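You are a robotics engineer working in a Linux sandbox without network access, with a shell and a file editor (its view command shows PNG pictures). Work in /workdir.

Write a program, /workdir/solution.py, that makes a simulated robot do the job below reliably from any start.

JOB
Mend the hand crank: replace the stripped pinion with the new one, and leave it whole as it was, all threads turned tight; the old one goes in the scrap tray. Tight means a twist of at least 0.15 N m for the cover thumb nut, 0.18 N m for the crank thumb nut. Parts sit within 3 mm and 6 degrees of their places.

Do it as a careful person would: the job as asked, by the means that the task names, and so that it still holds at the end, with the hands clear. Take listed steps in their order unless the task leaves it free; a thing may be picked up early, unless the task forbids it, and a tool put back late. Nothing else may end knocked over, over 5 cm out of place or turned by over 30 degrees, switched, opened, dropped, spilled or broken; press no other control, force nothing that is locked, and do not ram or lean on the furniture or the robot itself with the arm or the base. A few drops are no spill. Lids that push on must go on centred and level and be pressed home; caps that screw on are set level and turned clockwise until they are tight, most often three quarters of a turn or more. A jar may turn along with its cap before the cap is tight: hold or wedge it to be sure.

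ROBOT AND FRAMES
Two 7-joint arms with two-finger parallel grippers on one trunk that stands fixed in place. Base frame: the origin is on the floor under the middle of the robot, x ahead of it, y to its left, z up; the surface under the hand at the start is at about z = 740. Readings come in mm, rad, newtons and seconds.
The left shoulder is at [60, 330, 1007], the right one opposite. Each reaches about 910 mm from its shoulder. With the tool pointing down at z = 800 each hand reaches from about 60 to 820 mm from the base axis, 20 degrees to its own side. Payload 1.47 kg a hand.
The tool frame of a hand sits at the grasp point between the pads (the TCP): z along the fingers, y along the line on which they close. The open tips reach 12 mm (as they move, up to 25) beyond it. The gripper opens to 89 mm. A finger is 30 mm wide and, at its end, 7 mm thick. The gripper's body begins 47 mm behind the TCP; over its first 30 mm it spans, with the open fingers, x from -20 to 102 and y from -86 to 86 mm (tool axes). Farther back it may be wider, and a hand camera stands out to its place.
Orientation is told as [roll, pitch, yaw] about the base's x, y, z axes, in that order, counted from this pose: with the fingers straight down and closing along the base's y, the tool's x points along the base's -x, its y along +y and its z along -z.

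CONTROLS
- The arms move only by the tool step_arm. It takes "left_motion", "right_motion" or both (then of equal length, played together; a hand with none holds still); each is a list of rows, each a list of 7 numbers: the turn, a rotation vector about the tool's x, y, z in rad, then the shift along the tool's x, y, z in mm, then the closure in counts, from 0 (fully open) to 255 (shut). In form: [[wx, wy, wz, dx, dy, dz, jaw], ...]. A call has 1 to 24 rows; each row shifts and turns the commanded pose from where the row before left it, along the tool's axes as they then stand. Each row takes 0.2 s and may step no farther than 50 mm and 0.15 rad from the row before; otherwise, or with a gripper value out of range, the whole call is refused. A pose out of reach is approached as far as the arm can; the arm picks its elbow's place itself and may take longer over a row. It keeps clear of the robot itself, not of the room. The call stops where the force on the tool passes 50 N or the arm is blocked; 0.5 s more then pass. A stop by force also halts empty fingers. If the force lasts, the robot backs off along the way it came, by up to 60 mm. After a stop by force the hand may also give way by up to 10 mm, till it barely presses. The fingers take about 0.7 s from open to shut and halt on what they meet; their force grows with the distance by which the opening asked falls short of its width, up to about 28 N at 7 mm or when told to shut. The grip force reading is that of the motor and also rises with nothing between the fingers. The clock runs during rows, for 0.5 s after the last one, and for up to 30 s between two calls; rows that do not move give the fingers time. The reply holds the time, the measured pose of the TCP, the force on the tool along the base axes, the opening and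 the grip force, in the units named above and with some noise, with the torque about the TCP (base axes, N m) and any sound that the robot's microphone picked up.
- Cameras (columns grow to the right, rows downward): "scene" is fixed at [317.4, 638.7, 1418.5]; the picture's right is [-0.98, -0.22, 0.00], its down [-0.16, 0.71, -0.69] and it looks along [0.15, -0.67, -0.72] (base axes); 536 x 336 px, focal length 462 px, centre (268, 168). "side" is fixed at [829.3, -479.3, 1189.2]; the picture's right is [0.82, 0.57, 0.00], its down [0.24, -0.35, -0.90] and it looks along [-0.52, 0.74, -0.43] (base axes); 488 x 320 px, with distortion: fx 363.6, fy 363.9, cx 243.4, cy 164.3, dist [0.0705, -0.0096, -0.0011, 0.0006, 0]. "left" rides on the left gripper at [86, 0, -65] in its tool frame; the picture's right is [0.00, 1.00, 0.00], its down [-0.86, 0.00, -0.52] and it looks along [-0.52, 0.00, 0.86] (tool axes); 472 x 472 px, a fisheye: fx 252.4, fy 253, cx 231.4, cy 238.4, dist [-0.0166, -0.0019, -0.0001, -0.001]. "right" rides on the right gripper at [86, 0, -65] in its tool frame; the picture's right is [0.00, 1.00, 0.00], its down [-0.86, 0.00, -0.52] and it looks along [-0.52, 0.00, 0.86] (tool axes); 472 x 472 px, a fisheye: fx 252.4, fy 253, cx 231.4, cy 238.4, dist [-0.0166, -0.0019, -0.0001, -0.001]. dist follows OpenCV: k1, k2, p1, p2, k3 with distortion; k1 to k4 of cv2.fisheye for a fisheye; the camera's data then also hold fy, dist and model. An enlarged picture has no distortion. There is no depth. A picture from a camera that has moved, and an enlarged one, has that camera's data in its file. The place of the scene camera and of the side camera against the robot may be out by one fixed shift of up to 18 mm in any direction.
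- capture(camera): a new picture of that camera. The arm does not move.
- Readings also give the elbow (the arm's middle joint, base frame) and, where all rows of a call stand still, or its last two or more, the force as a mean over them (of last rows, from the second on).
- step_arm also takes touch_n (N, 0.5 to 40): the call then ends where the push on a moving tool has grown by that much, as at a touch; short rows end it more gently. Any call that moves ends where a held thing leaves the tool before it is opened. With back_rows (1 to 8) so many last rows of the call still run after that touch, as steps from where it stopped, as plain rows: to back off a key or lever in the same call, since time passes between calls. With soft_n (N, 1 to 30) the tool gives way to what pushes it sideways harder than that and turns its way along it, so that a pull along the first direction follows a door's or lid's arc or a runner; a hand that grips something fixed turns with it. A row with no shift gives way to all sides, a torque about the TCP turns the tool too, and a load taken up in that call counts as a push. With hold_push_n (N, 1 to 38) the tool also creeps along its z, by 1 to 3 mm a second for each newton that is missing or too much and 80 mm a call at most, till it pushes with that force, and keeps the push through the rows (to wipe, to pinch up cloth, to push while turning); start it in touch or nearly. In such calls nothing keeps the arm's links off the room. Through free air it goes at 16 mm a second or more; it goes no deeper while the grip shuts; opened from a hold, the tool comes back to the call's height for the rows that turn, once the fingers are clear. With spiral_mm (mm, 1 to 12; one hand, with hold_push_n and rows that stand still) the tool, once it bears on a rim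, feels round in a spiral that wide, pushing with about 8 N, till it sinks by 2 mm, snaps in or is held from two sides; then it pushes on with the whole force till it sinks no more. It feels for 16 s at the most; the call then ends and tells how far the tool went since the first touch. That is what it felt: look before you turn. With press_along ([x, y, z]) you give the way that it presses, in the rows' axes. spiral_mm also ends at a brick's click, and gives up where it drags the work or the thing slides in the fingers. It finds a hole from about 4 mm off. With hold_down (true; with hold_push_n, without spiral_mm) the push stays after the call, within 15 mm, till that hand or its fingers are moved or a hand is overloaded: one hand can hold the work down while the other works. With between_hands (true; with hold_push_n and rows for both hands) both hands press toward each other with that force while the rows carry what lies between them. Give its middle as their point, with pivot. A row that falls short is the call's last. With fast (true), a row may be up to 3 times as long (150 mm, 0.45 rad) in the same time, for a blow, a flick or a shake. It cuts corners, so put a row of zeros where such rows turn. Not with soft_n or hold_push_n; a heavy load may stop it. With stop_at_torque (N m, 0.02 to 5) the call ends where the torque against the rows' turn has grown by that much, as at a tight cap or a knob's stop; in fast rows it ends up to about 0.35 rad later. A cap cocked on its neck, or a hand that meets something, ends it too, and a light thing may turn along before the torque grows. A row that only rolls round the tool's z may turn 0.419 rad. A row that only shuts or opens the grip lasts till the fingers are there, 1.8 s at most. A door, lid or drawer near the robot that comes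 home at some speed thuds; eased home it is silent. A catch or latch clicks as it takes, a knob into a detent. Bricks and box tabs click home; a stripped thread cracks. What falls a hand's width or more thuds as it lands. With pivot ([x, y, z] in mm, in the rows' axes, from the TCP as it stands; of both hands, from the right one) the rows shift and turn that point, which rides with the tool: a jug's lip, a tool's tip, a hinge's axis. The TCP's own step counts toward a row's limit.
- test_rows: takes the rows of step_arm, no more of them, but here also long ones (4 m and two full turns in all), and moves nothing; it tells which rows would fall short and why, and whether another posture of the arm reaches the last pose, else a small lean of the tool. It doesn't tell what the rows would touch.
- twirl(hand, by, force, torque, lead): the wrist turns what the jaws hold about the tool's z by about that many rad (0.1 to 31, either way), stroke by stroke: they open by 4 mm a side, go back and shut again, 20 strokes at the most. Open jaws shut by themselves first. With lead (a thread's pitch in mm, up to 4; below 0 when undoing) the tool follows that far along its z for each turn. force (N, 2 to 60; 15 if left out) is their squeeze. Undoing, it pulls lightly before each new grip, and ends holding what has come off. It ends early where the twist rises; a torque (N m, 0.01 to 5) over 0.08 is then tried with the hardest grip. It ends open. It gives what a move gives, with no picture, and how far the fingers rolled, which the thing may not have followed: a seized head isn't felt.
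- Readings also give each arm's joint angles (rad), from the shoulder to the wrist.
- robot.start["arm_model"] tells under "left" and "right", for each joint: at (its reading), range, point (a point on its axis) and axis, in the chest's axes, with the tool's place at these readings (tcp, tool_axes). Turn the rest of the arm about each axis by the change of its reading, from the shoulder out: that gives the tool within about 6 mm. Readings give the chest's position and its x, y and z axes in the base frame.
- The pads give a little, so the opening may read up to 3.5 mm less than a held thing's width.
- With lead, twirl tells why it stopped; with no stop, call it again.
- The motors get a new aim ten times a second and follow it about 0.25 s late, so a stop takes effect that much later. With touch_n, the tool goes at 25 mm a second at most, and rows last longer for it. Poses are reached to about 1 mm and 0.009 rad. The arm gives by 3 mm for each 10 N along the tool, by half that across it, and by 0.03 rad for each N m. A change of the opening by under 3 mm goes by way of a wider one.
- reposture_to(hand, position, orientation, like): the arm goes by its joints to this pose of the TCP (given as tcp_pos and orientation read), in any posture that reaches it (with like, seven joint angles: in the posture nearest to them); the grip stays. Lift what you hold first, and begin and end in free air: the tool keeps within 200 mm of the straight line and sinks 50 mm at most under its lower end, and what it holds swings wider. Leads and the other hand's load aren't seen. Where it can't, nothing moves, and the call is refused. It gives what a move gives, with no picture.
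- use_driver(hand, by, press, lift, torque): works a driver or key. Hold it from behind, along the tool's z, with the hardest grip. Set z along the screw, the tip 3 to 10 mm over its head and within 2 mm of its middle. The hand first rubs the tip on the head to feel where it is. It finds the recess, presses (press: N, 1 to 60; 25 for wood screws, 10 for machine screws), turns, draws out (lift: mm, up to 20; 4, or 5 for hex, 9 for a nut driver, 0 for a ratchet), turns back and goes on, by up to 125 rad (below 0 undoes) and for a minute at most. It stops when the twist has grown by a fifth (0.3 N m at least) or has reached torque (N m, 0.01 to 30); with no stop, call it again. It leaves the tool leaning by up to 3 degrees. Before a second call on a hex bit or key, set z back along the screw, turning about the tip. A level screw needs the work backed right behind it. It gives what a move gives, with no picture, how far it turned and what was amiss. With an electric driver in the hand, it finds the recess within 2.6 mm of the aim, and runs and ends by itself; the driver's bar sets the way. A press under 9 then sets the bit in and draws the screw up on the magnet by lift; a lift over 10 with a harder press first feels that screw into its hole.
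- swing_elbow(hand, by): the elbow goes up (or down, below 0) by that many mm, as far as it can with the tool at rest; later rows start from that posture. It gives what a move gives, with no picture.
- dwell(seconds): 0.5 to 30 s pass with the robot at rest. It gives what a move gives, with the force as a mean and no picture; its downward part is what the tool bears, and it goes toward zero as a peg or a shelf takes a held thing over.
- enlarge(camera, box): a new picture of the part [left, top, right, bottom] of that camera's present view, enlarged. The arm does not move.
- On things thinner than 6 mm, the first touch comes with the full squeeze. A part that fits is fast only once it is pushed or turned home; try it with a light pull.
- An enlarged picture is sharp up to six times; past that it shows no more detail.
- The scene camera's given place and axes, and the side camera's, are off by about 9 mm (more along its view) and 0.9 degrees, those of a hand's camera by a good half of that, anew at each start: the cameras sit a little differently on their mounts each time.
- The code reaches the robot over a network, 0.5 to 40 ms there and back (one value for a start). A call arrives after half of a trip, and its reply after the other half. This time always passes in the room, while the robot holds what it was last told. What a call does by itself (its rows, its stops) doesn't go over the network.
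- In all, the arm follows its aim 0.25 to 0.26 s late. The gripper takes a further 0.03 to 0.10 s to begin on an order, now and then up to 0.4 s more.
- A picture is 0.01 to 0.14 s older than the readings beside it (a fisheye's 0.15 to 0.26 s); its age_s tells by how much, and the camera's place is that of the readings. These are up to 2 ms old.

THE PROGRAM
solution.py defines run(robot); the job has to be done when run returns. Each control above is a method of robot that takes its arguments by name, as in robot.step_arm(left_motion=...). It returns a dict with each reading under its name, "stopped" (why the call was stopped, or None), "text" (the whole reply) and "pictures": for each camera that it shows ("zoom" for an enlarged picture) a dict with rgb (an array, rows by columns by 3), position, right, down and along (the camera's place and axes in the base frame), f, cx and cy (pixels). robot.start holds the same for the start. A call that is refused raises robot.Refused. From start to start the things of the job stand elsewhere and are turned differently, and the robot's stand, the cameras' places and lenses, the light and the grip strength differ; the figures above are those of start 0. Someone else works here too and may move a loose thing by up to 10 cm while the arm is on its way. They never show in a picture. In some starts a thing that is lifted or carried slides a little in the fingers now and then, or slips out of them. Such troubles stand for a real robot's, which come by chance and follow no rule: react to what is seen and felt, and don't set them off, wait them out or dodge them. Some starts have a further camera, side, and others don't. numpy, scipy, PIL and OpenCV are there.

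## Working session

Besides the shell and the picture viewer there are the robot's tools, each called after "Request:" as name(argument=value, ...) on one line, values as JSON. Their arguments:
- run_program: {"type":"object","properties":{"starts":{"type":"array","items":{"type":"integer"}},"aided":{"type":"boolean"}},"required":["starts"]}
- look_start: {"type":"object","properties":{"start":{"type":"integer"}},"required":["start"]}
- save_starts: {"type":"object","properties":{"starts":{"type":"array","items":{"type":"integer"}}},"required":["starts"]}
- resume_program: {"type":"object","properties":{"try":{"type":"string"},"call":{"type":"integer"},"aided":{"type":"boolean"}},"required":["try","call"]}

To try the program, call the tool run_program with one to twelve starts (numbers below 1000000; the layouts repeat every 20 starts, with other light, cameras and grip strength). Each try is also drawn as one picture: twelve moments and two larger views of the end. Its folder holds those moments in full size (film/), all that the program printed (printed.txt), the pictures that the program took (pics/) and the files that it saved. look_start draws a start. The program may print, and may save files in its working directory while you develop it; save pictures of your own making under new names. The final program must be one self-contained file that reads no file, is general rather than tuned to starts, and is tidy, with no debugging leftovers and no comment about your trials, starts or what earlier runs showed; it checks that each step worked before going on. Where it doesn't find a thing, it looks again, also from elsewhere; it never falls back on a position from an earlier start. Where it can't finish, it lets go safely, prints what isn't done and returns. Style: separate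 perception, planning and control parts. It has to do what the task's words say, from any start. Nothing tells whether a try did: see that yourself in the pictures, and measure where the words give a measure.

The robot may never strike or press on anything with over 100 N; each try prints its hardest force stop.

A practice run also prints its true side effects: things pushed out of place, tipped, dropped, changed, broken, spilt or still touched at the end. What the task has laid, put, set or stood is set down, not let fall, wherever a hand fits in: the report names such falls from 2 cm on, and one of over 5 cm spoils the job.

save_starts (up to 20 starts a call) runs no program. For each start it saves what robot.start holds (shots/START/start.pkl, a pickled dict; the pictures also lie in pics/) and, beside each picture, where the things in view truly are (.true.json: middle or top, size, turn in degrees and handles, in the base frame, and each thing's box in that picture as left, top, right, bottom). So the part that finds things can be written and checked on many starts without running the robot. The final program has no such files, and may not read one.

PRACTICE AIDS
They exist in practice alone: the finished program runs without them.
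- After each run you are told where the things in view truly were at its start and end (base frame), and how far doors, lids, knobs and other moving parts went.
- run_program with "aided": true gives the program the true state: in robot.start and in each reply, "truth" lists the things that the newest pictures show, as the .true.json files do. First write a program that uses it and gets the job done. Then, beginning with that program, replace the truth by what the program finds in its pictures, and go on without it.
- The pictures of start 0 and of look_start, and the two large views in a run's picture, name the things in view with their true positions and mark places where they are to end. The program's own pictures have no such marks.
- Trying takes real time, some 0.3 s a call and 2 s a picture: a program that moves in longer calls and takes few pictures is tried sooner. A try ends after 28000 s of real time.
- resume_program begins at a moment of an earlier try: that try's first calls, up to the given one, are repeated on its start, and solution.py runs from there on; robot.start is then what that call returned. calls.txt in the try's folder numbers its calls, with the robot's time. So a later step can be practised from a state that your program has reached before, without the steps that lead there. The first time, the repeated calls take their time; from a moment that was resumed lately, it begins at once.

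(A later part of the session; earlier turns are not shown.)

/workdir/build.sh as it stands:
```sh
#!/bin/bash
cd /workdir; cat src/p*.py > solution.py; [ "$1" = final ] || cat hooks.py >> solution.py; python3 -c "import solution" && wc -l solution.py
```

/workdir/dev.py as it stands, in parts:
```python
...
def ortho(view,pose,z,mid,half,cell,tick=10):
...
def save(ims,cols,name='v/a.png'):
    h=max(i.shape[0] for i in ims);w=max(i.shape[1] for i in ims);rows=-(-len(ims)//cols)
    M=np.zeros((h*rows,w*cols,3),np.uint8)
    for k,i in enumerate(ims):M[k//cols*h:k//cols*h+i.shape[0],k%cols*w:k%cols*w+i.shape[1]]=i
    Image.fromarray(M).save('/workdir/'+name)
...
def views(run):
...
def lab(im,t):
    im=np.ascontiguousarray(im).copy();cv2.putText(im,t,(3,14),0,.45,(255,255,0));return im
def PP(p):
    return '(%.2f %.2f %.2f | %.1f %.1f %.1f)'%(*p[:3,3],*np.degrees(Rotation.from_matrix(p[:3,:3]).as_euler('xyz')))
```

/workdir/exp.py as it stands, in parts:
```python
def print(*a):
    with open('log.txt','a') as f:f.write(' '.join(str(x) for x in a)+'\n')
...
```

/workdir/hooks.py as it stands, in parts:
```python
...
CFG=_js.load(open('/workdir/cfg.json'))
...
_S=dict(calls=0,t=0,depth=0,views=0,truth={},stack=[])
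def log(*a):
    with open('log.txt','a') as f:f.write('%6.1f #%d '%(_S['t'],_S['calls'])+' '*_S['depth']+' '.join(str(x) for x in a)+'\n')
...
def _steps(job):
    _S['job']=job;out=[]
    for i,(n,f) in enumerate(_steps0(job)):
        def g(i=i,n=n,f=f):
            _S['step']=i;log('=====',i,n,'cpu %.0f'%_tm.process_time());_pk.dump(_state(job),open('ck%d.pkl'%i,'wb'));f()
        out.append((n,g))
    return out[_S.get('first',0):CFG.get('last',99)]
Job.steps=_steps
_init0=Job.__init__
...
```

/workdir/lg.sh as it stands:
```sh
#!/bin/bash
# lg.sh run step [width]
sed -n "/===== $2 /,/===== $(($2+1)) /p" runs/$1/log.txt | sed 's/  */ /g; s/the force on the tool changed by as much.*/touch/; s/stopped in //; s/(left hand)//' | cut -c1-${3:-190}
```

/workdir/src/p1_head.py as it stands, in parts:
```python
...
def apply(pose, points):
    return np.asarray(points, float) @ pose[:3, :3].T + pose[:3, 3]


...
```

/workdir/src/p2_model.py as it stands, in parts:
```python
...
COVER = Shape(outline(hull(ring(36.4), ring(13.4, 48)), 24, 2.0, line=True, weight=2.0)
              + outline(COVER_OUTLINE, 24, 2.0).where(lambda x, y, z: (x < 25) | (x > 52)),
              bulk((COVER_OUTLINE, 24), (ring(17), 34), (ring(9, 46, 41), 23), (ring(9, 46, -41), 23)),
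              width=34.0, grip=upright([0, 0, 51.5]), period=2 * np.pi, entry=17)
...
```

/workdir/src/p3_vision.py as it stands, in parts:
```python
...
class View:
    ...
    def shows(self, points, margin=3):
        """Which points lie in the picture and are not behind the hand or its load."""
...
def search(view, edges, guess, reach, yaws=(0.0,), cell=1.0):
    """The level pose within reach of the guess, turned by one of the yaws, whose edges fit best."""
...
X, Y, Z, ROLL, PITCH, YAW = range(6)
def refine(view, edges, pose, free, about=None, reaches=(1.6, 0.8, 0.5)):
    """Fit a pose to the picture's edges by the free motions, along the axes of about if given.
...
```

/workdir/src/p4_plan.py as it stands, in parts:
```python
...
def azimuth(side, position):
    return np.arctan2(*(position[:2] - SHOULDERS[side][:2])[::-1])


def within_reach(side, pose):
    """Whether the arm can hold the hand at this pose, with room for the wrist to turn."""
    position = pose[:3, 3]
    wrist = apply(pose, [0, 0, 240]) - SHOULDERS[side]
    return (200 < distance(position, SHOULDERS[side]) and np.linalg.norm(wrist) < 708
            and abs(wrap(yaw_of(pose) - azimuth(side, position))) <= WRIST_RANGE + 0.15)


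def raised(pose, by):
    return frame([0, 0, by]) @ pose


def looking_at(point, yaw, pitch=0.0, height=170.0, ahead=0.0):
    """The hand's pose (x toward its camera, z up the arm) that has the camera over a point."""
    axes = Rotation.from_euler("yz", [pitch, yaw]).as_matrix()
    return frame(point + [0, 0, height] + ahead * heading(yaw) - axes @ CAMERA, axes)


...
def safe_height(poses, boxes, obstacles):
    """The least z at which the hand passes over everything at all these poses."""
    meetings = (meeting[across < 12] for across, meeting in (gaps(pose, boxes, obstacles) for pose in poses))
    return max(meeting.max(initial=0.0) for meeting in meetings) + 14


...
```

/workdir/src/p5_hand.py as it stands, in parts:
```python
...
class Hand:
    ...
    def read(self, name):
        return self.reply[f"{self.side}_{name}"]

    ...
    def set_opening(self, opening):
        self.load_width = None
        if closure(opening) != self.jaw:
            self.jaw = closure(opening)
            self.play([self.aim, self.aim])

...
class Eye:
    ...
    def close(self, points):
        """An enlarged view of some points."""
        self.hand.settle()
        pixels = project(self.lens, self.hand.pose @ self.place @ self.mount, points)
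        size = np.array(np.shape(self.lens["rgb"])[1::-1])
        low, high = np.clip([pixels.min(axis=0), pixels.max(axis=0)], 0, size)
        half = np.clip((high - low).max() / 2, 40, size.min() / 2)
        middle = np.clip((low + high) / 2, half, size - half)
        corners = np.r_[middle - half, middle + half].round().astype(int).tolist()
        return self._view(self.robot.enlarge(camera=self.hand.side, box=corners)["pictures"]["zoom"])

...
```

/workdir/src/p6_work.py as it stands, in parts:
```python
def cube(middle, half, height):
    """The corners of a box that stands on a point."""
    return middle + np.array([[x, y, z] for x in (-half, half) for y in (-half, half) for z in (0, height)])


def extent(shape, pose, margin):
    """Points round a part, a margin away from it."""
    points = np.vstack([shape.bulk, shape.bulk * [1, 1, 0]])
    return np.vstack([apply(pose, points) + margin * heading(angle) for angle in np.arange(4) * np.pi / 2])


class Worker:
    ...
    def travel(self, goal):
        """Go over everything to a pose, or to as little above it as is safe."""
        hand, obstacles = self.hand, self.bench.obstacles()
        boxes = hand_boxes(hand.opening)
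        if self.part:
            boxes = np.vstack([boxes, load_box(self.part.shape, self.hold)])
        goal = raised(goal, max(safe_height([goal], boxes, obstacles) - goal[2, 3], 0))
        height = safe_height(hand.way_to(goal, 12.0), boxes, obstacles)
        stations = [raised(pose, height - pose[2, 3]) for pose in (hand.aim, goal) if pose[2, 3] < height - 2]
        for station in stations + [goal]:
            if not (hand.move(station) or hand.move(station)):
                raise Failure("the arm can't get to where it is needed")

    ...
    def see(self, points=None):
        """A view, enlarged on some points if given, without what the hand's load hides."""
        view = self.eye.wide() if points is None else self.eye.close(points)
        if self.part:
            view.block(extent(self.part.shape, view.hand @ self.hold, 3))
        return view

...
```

View /workdir/v/a.png

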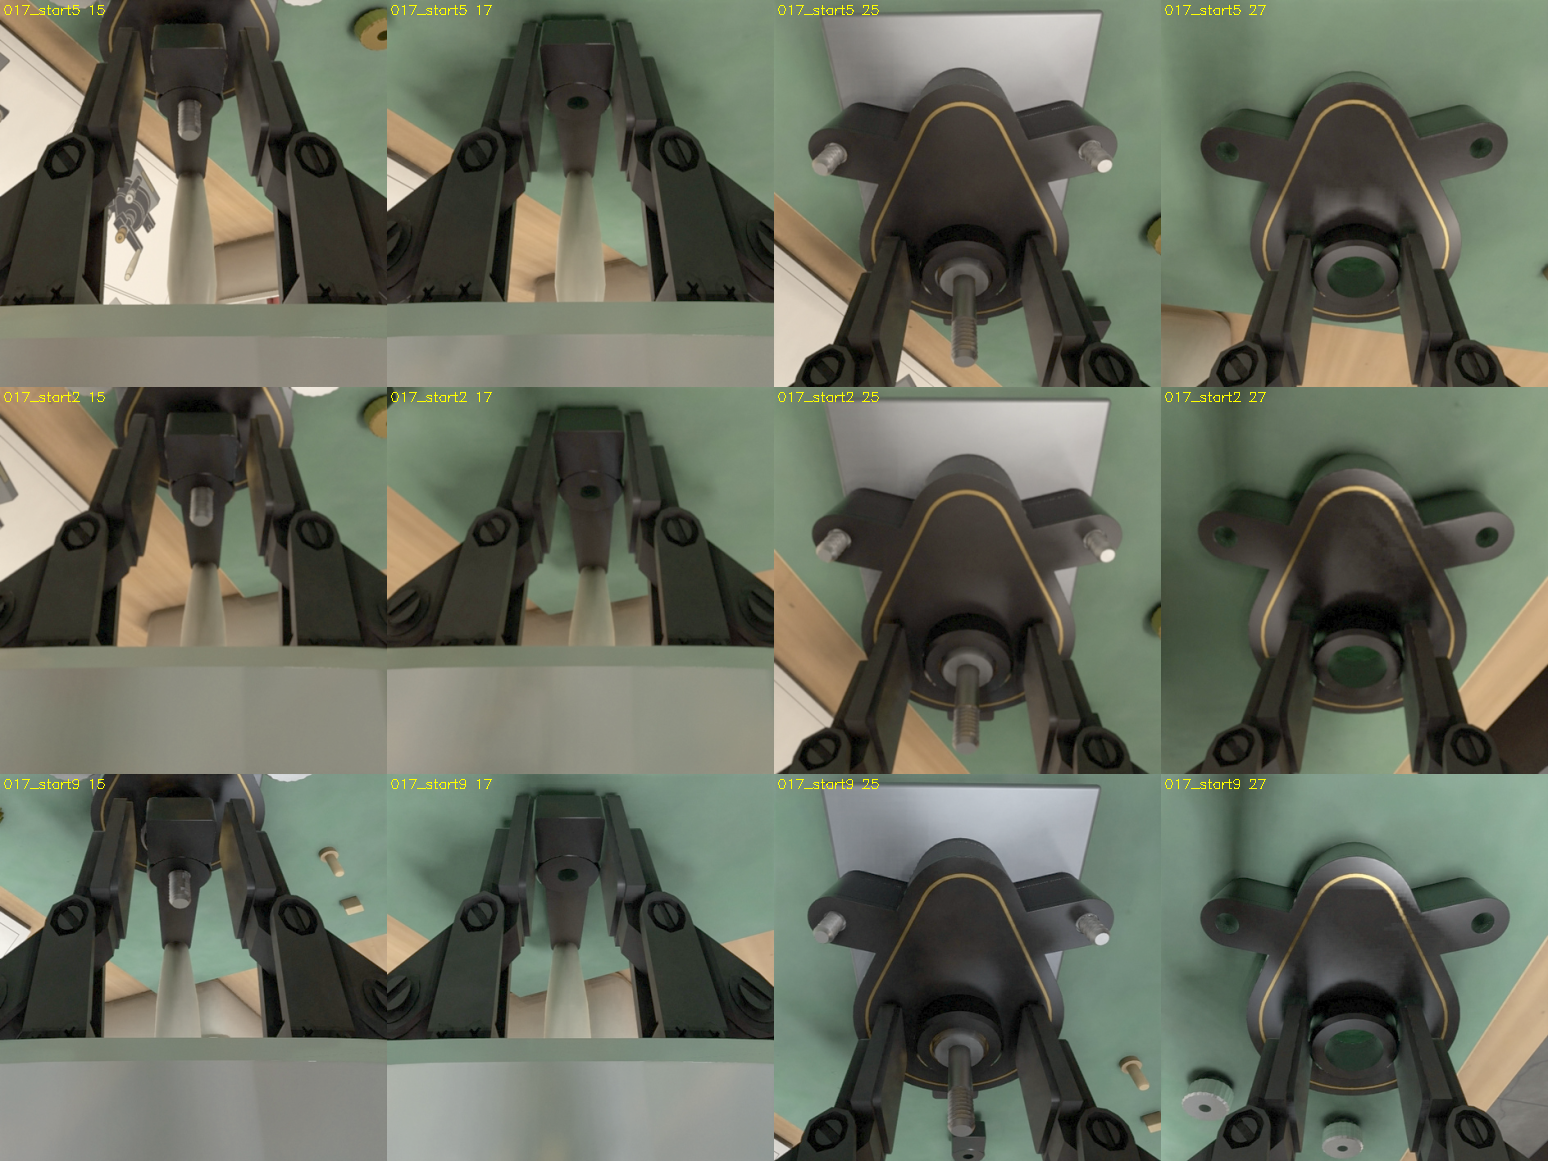

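```bash
cd /workdir && python3 - <<'E'
import re
s=open('hooks.py').read()
s=s.replace("""    return out[_S.get('first',0):CFG.get('last',99)]
""","""    if CFG.get('exp'):
        def e():
            _S['step']=99;exec(open('/workdir/'+CFG['exp']).read(),dict(globals(),job=job))
        return out[_S.get('first',0):CFG.get('last',0)]+[('exp',e)]
    return out[_S.get('first',0):CFG.get('last',99)]
""")
open('hooks.py','w').write(s)
s=open('src/p5_hand.py').read()
s=s.replace("""        half = np.clip((high - low).max() / 2, 40, size.min() / 2)
""","""        half = np.maximum((high - low) / 2, 40)
""")
open('src/p5_hand.py','w').write(s)
s=open('src/p6_work.py').read()
s=s.replace("""        goal = raised(goal, max(safe_height([goal], boxes, obstacles) - goal[2, 3], 0))
""","""        lowest = max(safe_height([goal], boxes, obstacles), self.bench.floor - boxes[:, 4].min() + 14)
        goal = raised(goal, max(lowest - goal[2, 3], 0))
""")
open('src/p6_work.py','w').write(s)
E
cat > exp1.py <<'E'
w=job.left;b=job.bench;h=w.hand
h.set_opening(88.7)
def tour(name,mid,targets,hts):
    az=azimuth('left',mid)
    for turn,ang,ht in hts:
        pose=looking_at(mid,az+turn,0,ht,ht*np.tan(np.radians(ang)))
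        if not within_reach('left',pose):log('skip',name,turn);continue
        w.travel(pose)
        for k,t in enumerate(targets):
            _S['stack'].append('%s%d'%(name,k));w.see(t);_S['stack'].pop()
T=[(-2.0,35,140),(-0.7,0,140),(0.5,38,130),(2.0,20,140)]
for name,p in(('knut',b.crank_nut),('cnut',b.cover_nuts[0]),('pinion',b.new_pinion),('cover',b.cover)):
    tour(name,apply(p.loose,[20*(name=='cover'),0,12]),[extent(p.shape,p.loose,4)],T)
p=b.crank_arm
tour('arm',apply(p.loose,[-20,0,12]),[extent(p.shape,p.loose,5),cube(apply(p.loose,[8,0,0]),27,20),cube(apply(p.loose,[-70,0,0]),18,66)],[(-2.2,30,170),(-0.7,0,170),(0.5,35,170),(2.2,25,170)])
B=lambda *x:apply(b.body,x)
tour('body',B(22,0,45),[cube(B(22,0,0),62,60),cube(B(48,0,26),12,16),cube(B(46,41,44),10,14),cube(B(46,-41,44),10,14),cube(B(0,0,55),14,34)],[(-2.0,30,170),(-0.7,0,160),(0.7,35,170),(2.2,15,160)])
E
echo '{"resume":[["017_start5",7],["017_start2",7],["017_start9",7]],"exp":"exp1.py"}' > cfg.json; ./build.sh; grep "===== 7" runs/017_start*/log.txt
```

```text
1333 solution.py
runs/017_start1/log.txt: 639.9 #263 ===== 7 putting on the new pinion cpu 21
runs/017_start19/log.txt: 452.3 #264 ===== 7 putting on the new pinion cpu 22
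runs/017_start2/log.txt: 444.4 #263 ===== 7 putting on the new pinion cpu 21
runs/017_start3/log.txt: 437.0 #265 ===== 7 putting on the new pinion cpu 20
runs/017_start4/log.txt: 471.1 #294 ===== 7 putting on the new pinion cpu 21
runs/017_start5/log.txt: 429.5 #263 ===== 7 putting on the new pinion cpu 20
runs/017_start9/log.txt: 479.4 #266 ===== 7 putting on the new pinion cpu 21
```

Request:
resume_program(try="017_start5", call=263)

```text
start 5: the program ran to its end; ended at 565 s after 104 calls; force stops 0; side effects: none; picture: runs/018_start5/film.png
truly, at the start (base frame, mm): hand crank body middle [540.0, 149.0, 796.0], turned -122.0 degrees; new pinion middle [421.0, -69.0, 760.0], turned 14.0 degrees; gear cover middle [534.0, 139.0, 793.0], turned -122.0 degrees; crank arm middle [554.0, 171.0, 843.0], turned -122.0 degrees; cover thumb nut middle [482.0, 132.0, 806.0], turned -122.0 degrees; cover thumb nut middle [551.0, 89.0, 806.0], turned -122.0 degrees; crank thumb nut middle [541.0, 149.0, 835.0], turned -122.0 degrees; scrap top [365.0, 70.0, 756.0], turned 148.0 degrees; scrap tray middle [365.0, 70.0, 763.0], turned 148.0 degrees; hand crank board middle [475.0, 140.0, 755.0], turned -90.0 degrees; hand crank leaflet middle [767.0, 193.0, 873.0], turned -93.0 degrees; blue shorts middle [646.0, -395.0, 771.0]; grey mending basket middle [660.0, -394.0, 770.0], turned -90.0 degrees
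truly, at the end (base frame, mm): hand crank body middle [541.0, 149.0, 796.0], turned -122.0 degrees; large gear middle [541.0, 150.0, 795.0], turned -122.0 degrees; new pinion middle [421.0, -69.0, 760.0], turned 14.0 degrees; gear cover middle [500.0, 441.0, 769.0], turned -77.0 degrees; crank arm middle [549.0, 315.0, 782.0], turned -122.0 degrees; cover thumb nut middle [393.0, 194.0, 759.0], turned -107.0 degrees; cover thumb nut middle [472.0, -9.0, 759.0], turned -76.0 degrees; crank thumb nut middle [453.0, 232.0, 759.0], turned -135.0 degrees; stripped pinion middle [366.0, 73.0, 764.0], turned -121.0 degrees; scrap top [365.0, 70.0, 756.0], turned 148.0 degrees; hand crank board middle [475.0, 140.0, 755.0], turned -90.0 degrees; scrap tray middle [365.0, 70.0, 763.0], turned 148.0 degrees; hand crank leaflet middle [767.0, 193.0, 873.0], turned -93.0 degrees; folded blue shorts middle [420.0, -572.0, 763.0], turned -90.0 degrees; folded blue shorts middle [406.0, -580.0, 747.0], turned -91.0 degrees
```

```bash
cd /workdir; ls runs | tail -2; tail -5 runs/018*/log.txt | cut -c1-200
```

```text
017_start9
018_start5
 552.8 #340 . l rows9  [520.8, 122.8, 902.5] [0.0, -0.002, 0.742] F [0.0, -0.2, 0.0] Tz -0.02 w 88.2 j [ 0.17  0.19  0.26 -1.93]  
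 556.5 #347 . l rows10  [490.4, 207.4, 891.6] [-0.002, 0.004, 2.044] F [0.0, -0.7, -0.1] Tz 0.02 w 88.2 j [ 0.14  0.02  0.14 -0.82]  
 560.4 #354 . l rows11  [559.6, 140.2, 902.1] [-0.006, -0.003, -2.84] F [0.4, -0.3, -0.9] Tz 0.02 w 88.2 j [0.35 0.28 0.01 0.67]  
 564.2 #361 . l rows11  [538.3, 89.0, 892.6] [-0.002, -0.002, -1.34] F [0.0, 0.3, 0.1] Tz 0.03 w 88.2 j [ 0.58  0.29 -0.12  2.24]  
 565.2 #367 END cpu 2
```

```bash
cd /workdir && python3 - <<'E'
exec(open('dev.py').read())
V=views('018_start5')
for i,v in V.items():print(i,v.tag,v.picture['rgb'].shape[:2],'f%.0f'%v.picture['f'],end=' | ')
g=lambda im:(255*(im/255.)**.6).astype(np.uint8)
def fitin(im,n=380):
    s=n/max(im.shape[:2]);return cv2.resize(im,None,fx=s,fy=s,interpolation=cv2.INTER_AREA)
save([lab(fitin(g(v.picture['rgb'])),'%d %s'%(i,v.tag)) for i,v in V.items() if v.tag.startswith('arm')],4)
E
```

```text
33 knut0 (472, 472) f1448 | 34 knut0 (472, 472) f1015 | 35 knut0 (472, 472) f1434 | 36 knut0 (472, 472) f1399 | 37 cnut0 (472, 472) f1448 | 38 cnut0 (472, 472) f1006 | 39 cnut0 (472, 472) f1434 | 40 cnut0 (472, 472) f1405 | 41 pinion0 (472, 472) f1448 | 42 pinion0 (472, 472) f999 | 43 pinion0 (472, 472) f1437 | 44 pinion0 (472, 472) f1401 | 45 cover0 (472, 472) f603 | 46 cover0 (472, 472) f416 | 47 cover0 (472, 472) f497 | 48 cover0 (472, 472) f439 | 49 arm0 (472, 472) f592 | 50 arm1 (472, 472) f982 | 51 arm2 (472, 472) f1065 | 52 arm0 (472, 472) f381 | 53 arm1 (472, 472) f561 | 54 arm2 (472, 472) f630 | 55 arm0 (472, 472) f846 | 56 arm1 (472, 472) f1270 | 57 arm2 (472, 472) f981 | 58 arm0 (472, 472) f561 | 59 arm1 (472, 472) f1116 | 60 arm2 (472, 472) f889 | 61 body0 (472, 472) f425 | 62 body1 (472, 472) f1419 | 63 body2 (472, 472) f1352 | 64 body3 (472, 472) f1344 | 65 body4 (472, 472) f1416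 | 66 body0 (472, 472) f150 | 67 body1 (472, 472) f842 | 68 body2 (472, 472) f656 | 69 body3 (472, 472) f1095 | 70 body4 (472, 472) f1064 | 71 body0 (472, 472) f537 | 72 body1 (472, 472) f1425 | 73 body2 (472, 472) f1350 | 74 body3 (472, 472) f1352 | 75 body4 (472, 472) f1432 | 76 body0 (472, 472) f356 | 77 body1 (472, 472) f1375 | 78 body2 (472, 472) f1448 | 79 body3 (472, 472) f1142 | 80 body4 (472, 472) f1237 | 
```

View /workdir/v/a.png

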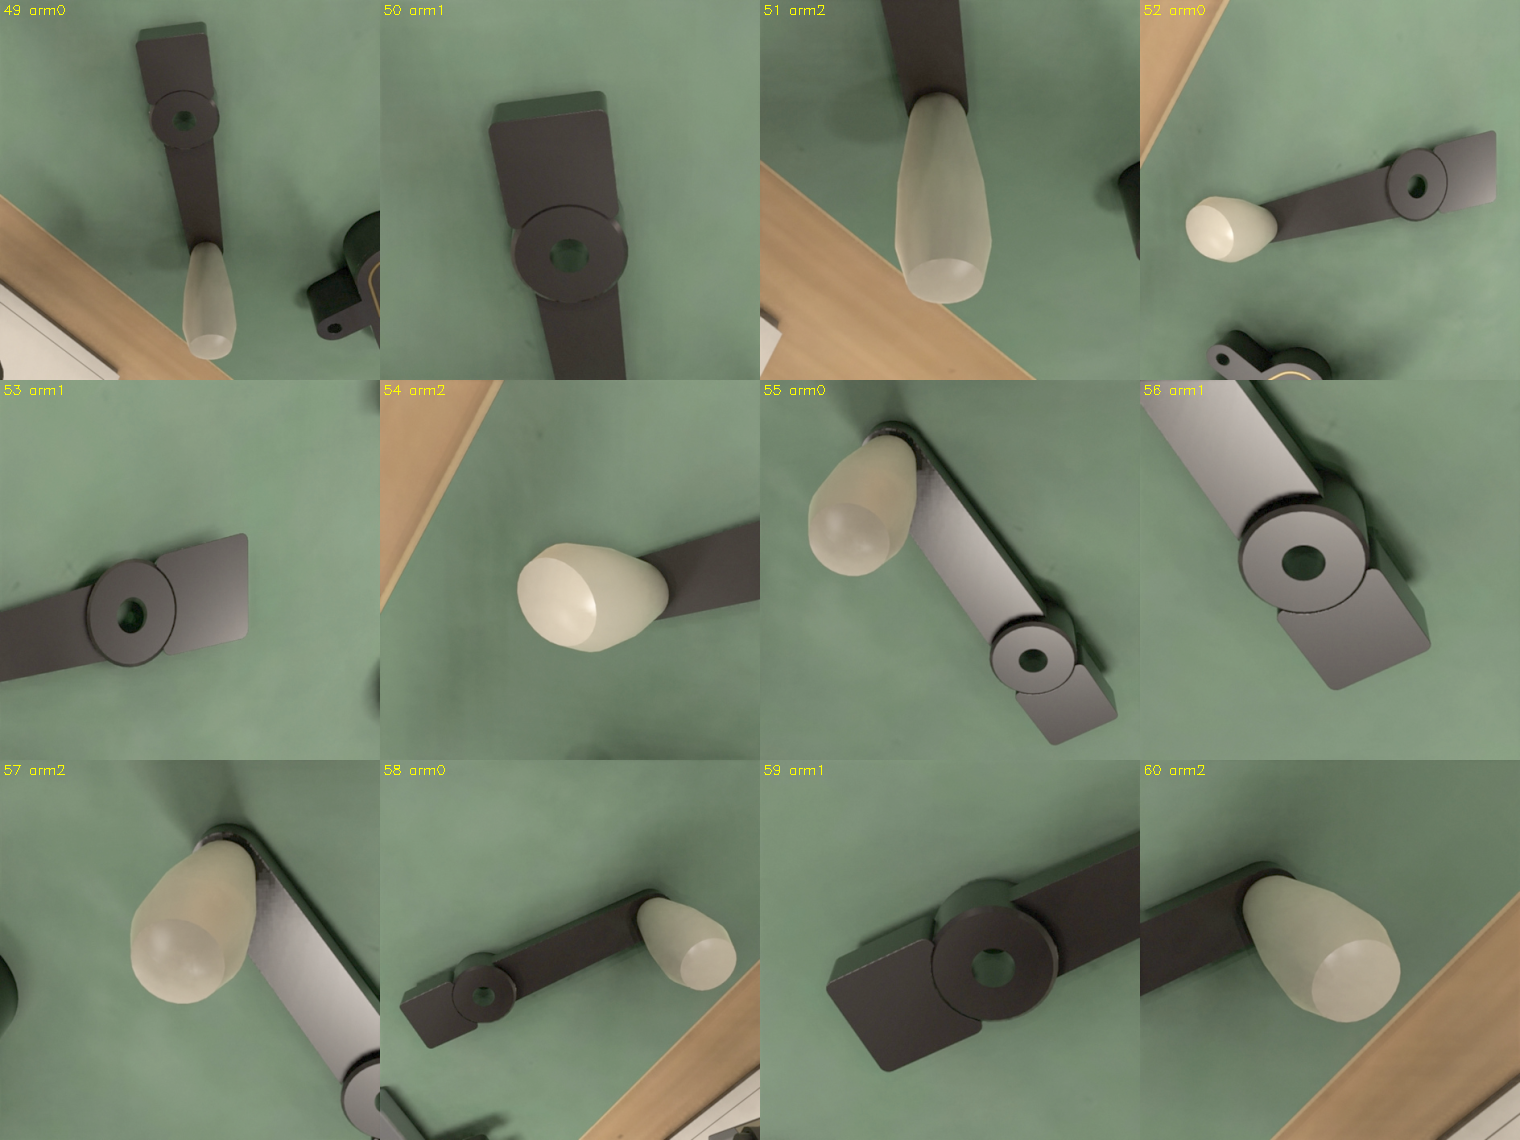

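```bash
cd /workdir && cat >> dev.py <<'E'
gam=lambda im,g=.6:(255*(im/255.)**g).astype(np.uint8)
def fitin(im,n=380):
    s=n/max(im.shape[:2]);return cv2.resize(im,None,fx=s,fy=s,interpolation=cv2.INTER_AREA)
E
python3 - <<'E'
exec(open('dev.py').read())
V=views('018_start5')
save([lab(fitin(gam(v.picture['rgb'],.8),310),'%d %s'%(i,v.tag)) for i,v in V.items() if v.tag.startswith('body')],5)
E
```

```text
(no output)
```

View /workdir/v/a.png

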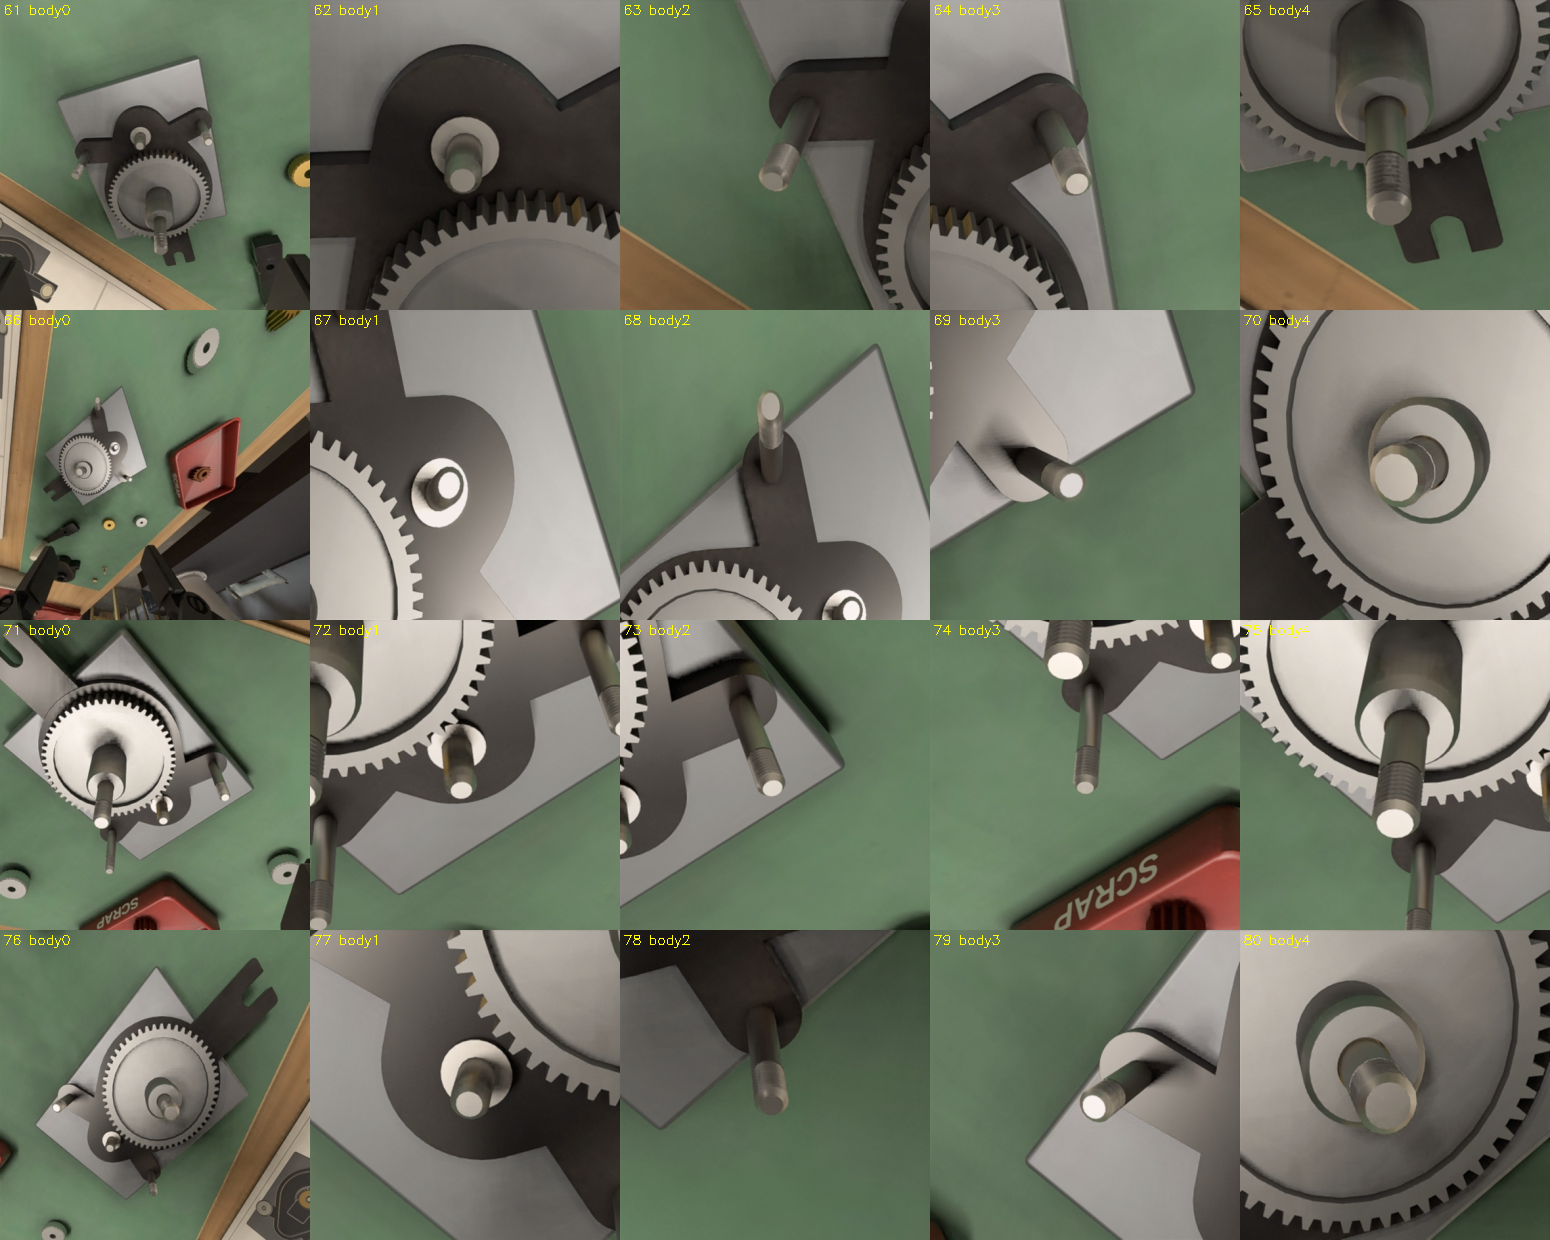

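```bash
cd /workdir && python3 - <<'E'
exec(open('dev.py').read())
V=views('018_start5')
b=V[61].d['body'];print(PP(b))
ims=[lab(ortho(V[61],b,24,(10,0),76,.2,10),'     z24'),lab(ortho(V[76],b,36,(0,0),45,.118,10),'     z36')]
a=V[49].d['loose'][1];print(PP(a))
ims+=[lab(ortho(V[52],a,14,(-25,0),66,.174,10),'     z14'),lab(ortho(V[46],V[46].d['loose'][4],24,(12,0),60,.158,10),'     z24')]
save(ims,2)
E
```

```text
(540.54 149.92 750.12 | 0.0 0.0 -122.2)
(533.00 292.00 750.12 | 0.0 0.0 -122.1)
```

View /workdir/v/a.png

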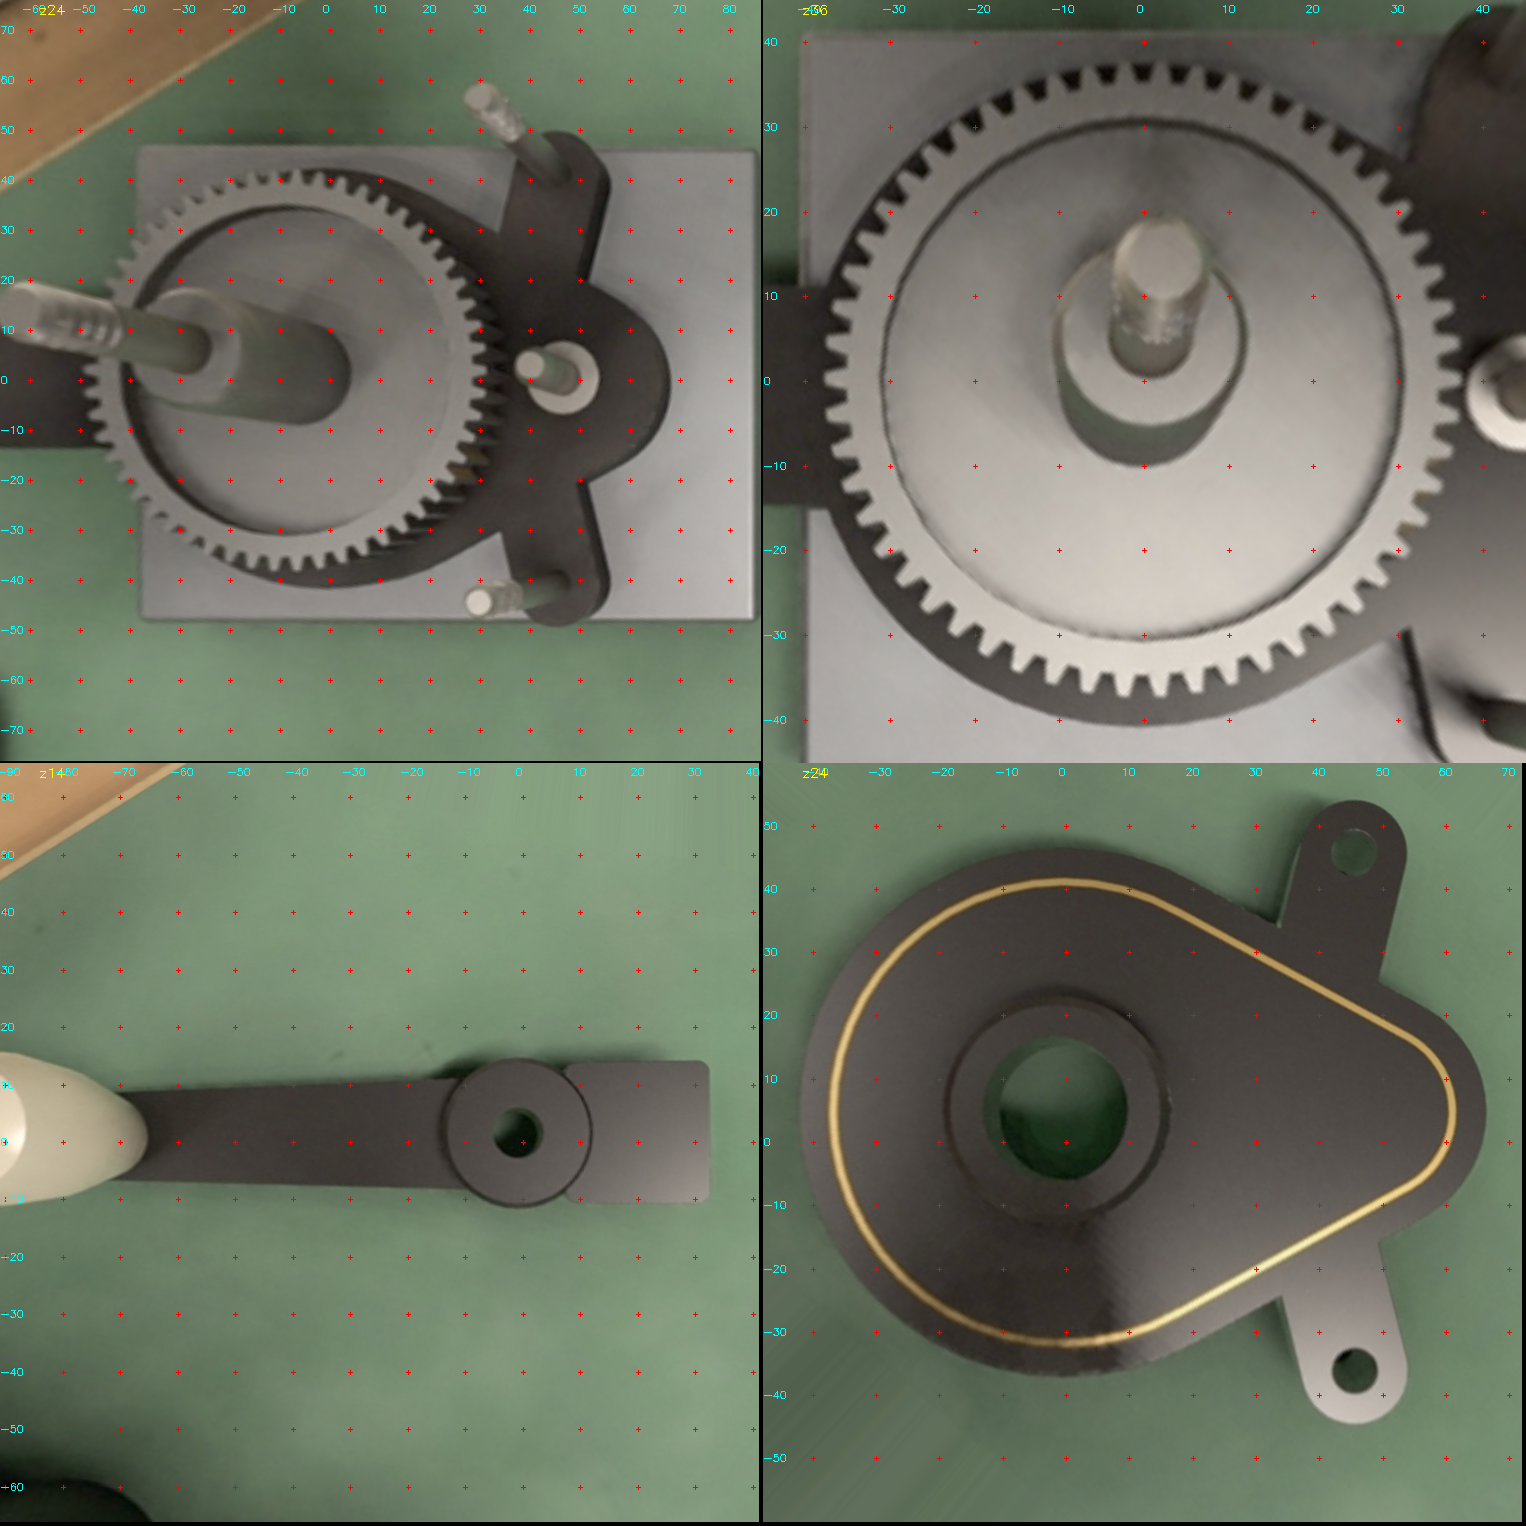

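```bash
cd /workdir && ./lg.sh 017_start5 5 | tail -22; ./lg.sh 017_start5 3 | tail -16
```

```text
 386.4 #224 > spot COVER (540.5 150.4 774.1 | 0.0 0.0 -122.3) 3 0.15
 387.4 #226 < search v26 (540.5 150.4 774.1 | 0.0 0.0 -122.3) 3 = [(539.5 149.4 774.1 | 0.0 0.0 -122.3) 0.45]
 387.4 #226 < refine v26 (539.5 149.4 774.1 | 0.0 0.0 -122.3) [0 1 5] = [(539.8 150.4 774.1 | 0.0 0.0 -122.0) 0.92]
 387.4 #226 < spot = (539.8 150.4 774.1 | 0.0 0.0 -122.0)
 387.4 #226 > lift gear cover (540.5 150.4 774.1 | 0.0 0.0 -122.3)
 388.9 #227 . l rows3 {'touch_n': 15} [540.5, 150.4, 847.1] [0.001, 0.0, 1.009] F [-0.6, -0.9, -3.4] Tz 0.0 w 34.2 j [ 0.5 0.3 -0.15 -1.82] 
 388.9 #227 > park 
 388.9 #227 < parking left COVER (-0.0 0.1 -52.1 | 0.0 0.0 -0.1) (540.5 = (493.0 452.0 750.1 | 0.0 0.0 -77.4)
 388.9 #227 > set_down (493.0 452.0 750.1 | 0.0 0.0 -77.4)
 390.7 #228 . l rows2 [538.4, 151.3, 904.5] [0.001, 0.0, 1.009] F [-0.3, 0.5, -2.0] Tz 0.01 w 34.2 j [ 0.5 0.2 -0.15 -1.8 ] 
 392.8 #229 . l rows8 [489.1, 449.0, 902.1] [-0.002, 0.002, 1.791] F [-0.3, -1.0, -2.2] Tz 0.0 w 34.2 j [ 0.16 -0. -0.43 -1.62] 
 394.0 #230 . l rows3 [493.4, 452.2, 803.9] [0.0, 0.0, 1.792] F [-0.4, -0.2, -2.5] Tz 0.01 w 34.2 j [ 0.22 0.23 -0.49 -1.76] 
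 394.0 #230 > check_hold 
 395.0 #232 < refine v27 (493.5 452.3 752.0 | 0.0 0.0 -77.5) [0 1 2 4 5 = [(492.8 452.8 752.4 | 0.0 1.3 -77.1) 0.96]
 395.0 #232 < check_hold = [(-0.6 -0.5 -51.7 | 0.0 1.3 0.3) 0.96]
 395.9 #233 . l rows1 {'touch_n': 4.0} [494.3, 452.6, 810.4] [0.0, 0.0, 1.792] F [0.2, -0.4, -2.2] Tz 0.04 w 34.2 j [ 0.22 0.22 -0.49 -1.75] 
 398.1 #234 . l rows9 {'touch_n': 3.0} [493.4, 454.0, 802.1] [0.0, 0.0, 1.792] F [0.4, 0.0, -2.6] Tz 0.0 w 34.2 j [ 0.21 0.24 -0.48 -1.76] STOP row 8 : touch
 398.1 #234 > let_go (493.0 452.0 750.1 | 0.0 0.0 -77.4)
 399.0 #235 . l rows1 [493.6, 454.1, 802.2] [0.0, 0.0, 1.792] F [0.8, 0.7, -0.6] Tz 0.0 w 42.5 j [ 0.21 0.24 -0.48 -1.76] 
 399.7 #236 . l rows1 [493.3, 452.5, 834.9] [-0.002, 0.0, 1.791] F [-0.7, 0.4, -0.7] Tz -0.01 w 42.5 j [ 0.22 0.16 -0.5 -1.71] 
 399.7 #236 < set_down = True
 399.7 #236 ===== 6 scrapping the stripped pinion cpu 19
 257.2 #152 > park 
 257.2 #152 < parking left COVER_NUT (0.0 0.0 -31.5 | 0.0 0.0 -0.0) (550 = (473.0 -8.0 750.1 | 0.0 0.0 164.1)
 257.2 #152 > set_down (473.0 -8.0 750.1 | 0.0 0.0 164.1)
 262.9 #153 . l rows24 [508.0, 37.3, 854.4] [0.002, 0.002, 2.658] F [0.0, -0.1, -1.3] Tz -0.01 w 24.8 j [ 0.8 0.35 -0.24 0.02] 
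 267.6 #154 . l rows21 [471.9, -8.6, 852.2] [0.0, 0.003, -0.272] F [-1.0, -0.2, -0.3] Tz 0.0 w 24.8 j [ 0.48 0.35 0.23 -2.66] 
 268.5 #155 . l rows2 [473.5, -5.7, 783.9] [-0.001, -0.004, -0.276] F [-1.3, 1.2, 7.6] Tz -0.01 w 24.8 j [ 0.48 0.48 0.22 -2.63] 
 268.5 #155 > check_hold 
 269.5 #157 < refine v20 (473.6 -5.8 752.4 | 0.1 0.2 164.2) [0 1 2 4] ( = [(474.6 -6.0 749.1 | 0.1 0.3 164.2) 0.97]
 269.5 #157 < check_hold = [(-1.0 -0.0 -34.8 | -0.0 0.0 0.0) 0.97]
 270.5 #158 . l rows1 {'touch_n': 4.0} [473.1, -7.0, 787.8] [0.0, 0.0, -0.276] F [-0.8, -0.1, -0.3] Tz -0.01 w 24.8 j [ 0.48 0.47 0.22 -2.63] 
 272.1 #159 . l rows8 {'touch_n': 3.0} [473.3, -9.0, 783.9] [0.0, 0.0, -0.276] F [0.1, 0.7, -0.3] Tz -0.01 w 24.8 j [ 0.51 0.48 0.19 -2.64] STOP row 6 : touch
 272.1 #159 > let_go (473.0 -8.0 750.1 | 0.0 0.0 164.1)
 273.1 #160 . l rows1 [473.3, -9.0, 783.9] [0.0, 0.0, -0.276] F [-0.3, -0.4, 0.0] Tz 0.01 w 33.4 j [ 0.51 0.48 0.19 -2.64] 
 273.8 #161 . l rows1 [472.5, -8.7, 815.1] [0.0, 0.0, -0.276] F [-0.1, 0.3, 0.8] Tz -0.03 w 33.4 j [ 0.5 0.42 0.2 -2.65] 
 273.8 #161 < set_down = True
 273.8 #161 ===== 4 taking off the cover thumb nut cpu 16
```

```bash
cd /workdir && python3 - <<'E'
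exec(open('dev.py').read())
for r in ['017_start5','017_start2','017_start9','017_start3','017_start1','017_start19']:
  V=views(r)
  for i,v in V.items():
    if v.step==7 and 'survey' in v.tag:
        g=v.d['loose'][4]
        if v.shows(apply(g,COVER.edges.points)).mean()<.8:continue
        p,s=search(v,COVER.edges,g,12,np.radians([-4,-2,0,2,4]));p,q=refine(v,COVER.edges,p,(X,Y,YAW))
        print(r,i,PP(np.linalg.inv(g)@p),round(s,2),round(q,2))
E
for s in 2 9 3; do ./lg.sh 017_start$s 5 | grep -A3 "> let_go"; done
```

```text
017_start5 35 (-2.05 0.56 0.00 | 0.0 0.0 0.7) 0.74 0.9
017_start2 34 (0.54 5.68 0.00 | 0.0 0.0 -4.8) 0.7 0.42
017_start2 35 (1.21 1.71 0.00 | 0.0 0.0 0.6) 0.48 0.72
017_start2 37 (2.35 4.75 0.00 | 0.0 0.0 2.4) 0.67 0.3
017_start2 38 (0.92 1.70 0.00 | 0.0 0.0 0.8) 0.46 0.72
017_start9 34 (-1.54 2.39 0.00 | 0.0 0.0 -0.4) 0.65 0.81
017_start9 35 (-1.08 1.72 0.00 | 0.0 0.0 0.4) 0.7 0.98
017_start9 37 (-1.55 2.30 0.00 | 0.0 0.0 -0.3) 0.64 0.83
017_start9 38 (-1.05 1.47 0.00 | 0.0 0.0 0.6) 0.68 0.97
017_start3 34 (-0.70 3.60 0.00 | 0.0 0.0 -1.9) 0.69 0.34
017_start3 35 (-1.09 -0.18 0.00 | 0.0 0.0 0.5) 0.71 0.88
017_start1 35 (-0.10 1.87 0.00 | 0.0 0.0 -0.5) 0.78 0.97
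017_start1 38 (3.26 1.26 0.00 | 0.0 0.0 -2.9) 0.76 0.45
017_start19 34 (-7.96 -14.81 0.00 | 0.0 0.0 -5.1) 0.05 0.05
017_start19 39 (-7.70 -13.63 0.00 | 0.0 0.0 -7.1) 0.05 0.06
 411.0 #234 > let_go (343.0 -140.0 750.6 | 0.0 0.0 -69.7)
 411.9 #235 . l rows1 [344.7, -140.5, 802.4] [0.003, -0.001, 1.934] F [0.4, -0.7, -0.8] Tz -0.02 w 42.4 j [ 0.86 0.48 0.19 -0.1 ] 
 412.6 #236 . l rows1 [345.3, -138.2, 831.6] [0.003, -0.002, 1.935] F [0.2, 0.1, 0.0] Tz 0.0 w 42.4 j [ 0.84 0.43 0.2 -0.11] 
 412.6 #236 < set_down = True
 445.9 #237 > let_go (443.0 79.0 750.1 | 0.0 0.0 -76.1)
 446.9 #238 . l rows1 [444.1, 80.4, 800.8] [0.002, 0.003, 1.814] F [0.4, -0.2, 0.6] Tz 0.03 w 42.4 j [ 0.28 0.24 0.3 -0.67] 
 447.6 #239 . l rows1 [442.7, 79.2, 831.2] [0.002, 0.005, 1.814] F [0.5, -0.8, -0.4] Tz -0.01 w 42.4 j [ 0.26 0.17 0.31 -0.7 ] 
 447.6 #239 < set_down = True
 409.2 #236 > let_go (404.0 160.0 750.3 | 0.0 0.0 -114.9)
 410.1 #237 . l rows1 [404.8, 160.0, 802.6] [0.003, -0.002, 1.141] F [-0.5, -0.1, -0.6] Tz 0.02 w 42.3 j [ 0.55 0.03 -0.09 -1.54] 
 410.8 #238 . l rows1 [402.7, 160.0, 832.5] [0.003, -0.002, 1.143] F [0.9, 0.3, 0.2] Tz -0.01 w 42.3 j [ 0.55 -0.06 -0.09 -1.53] 
 410.8 #238 < set_down = True
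```

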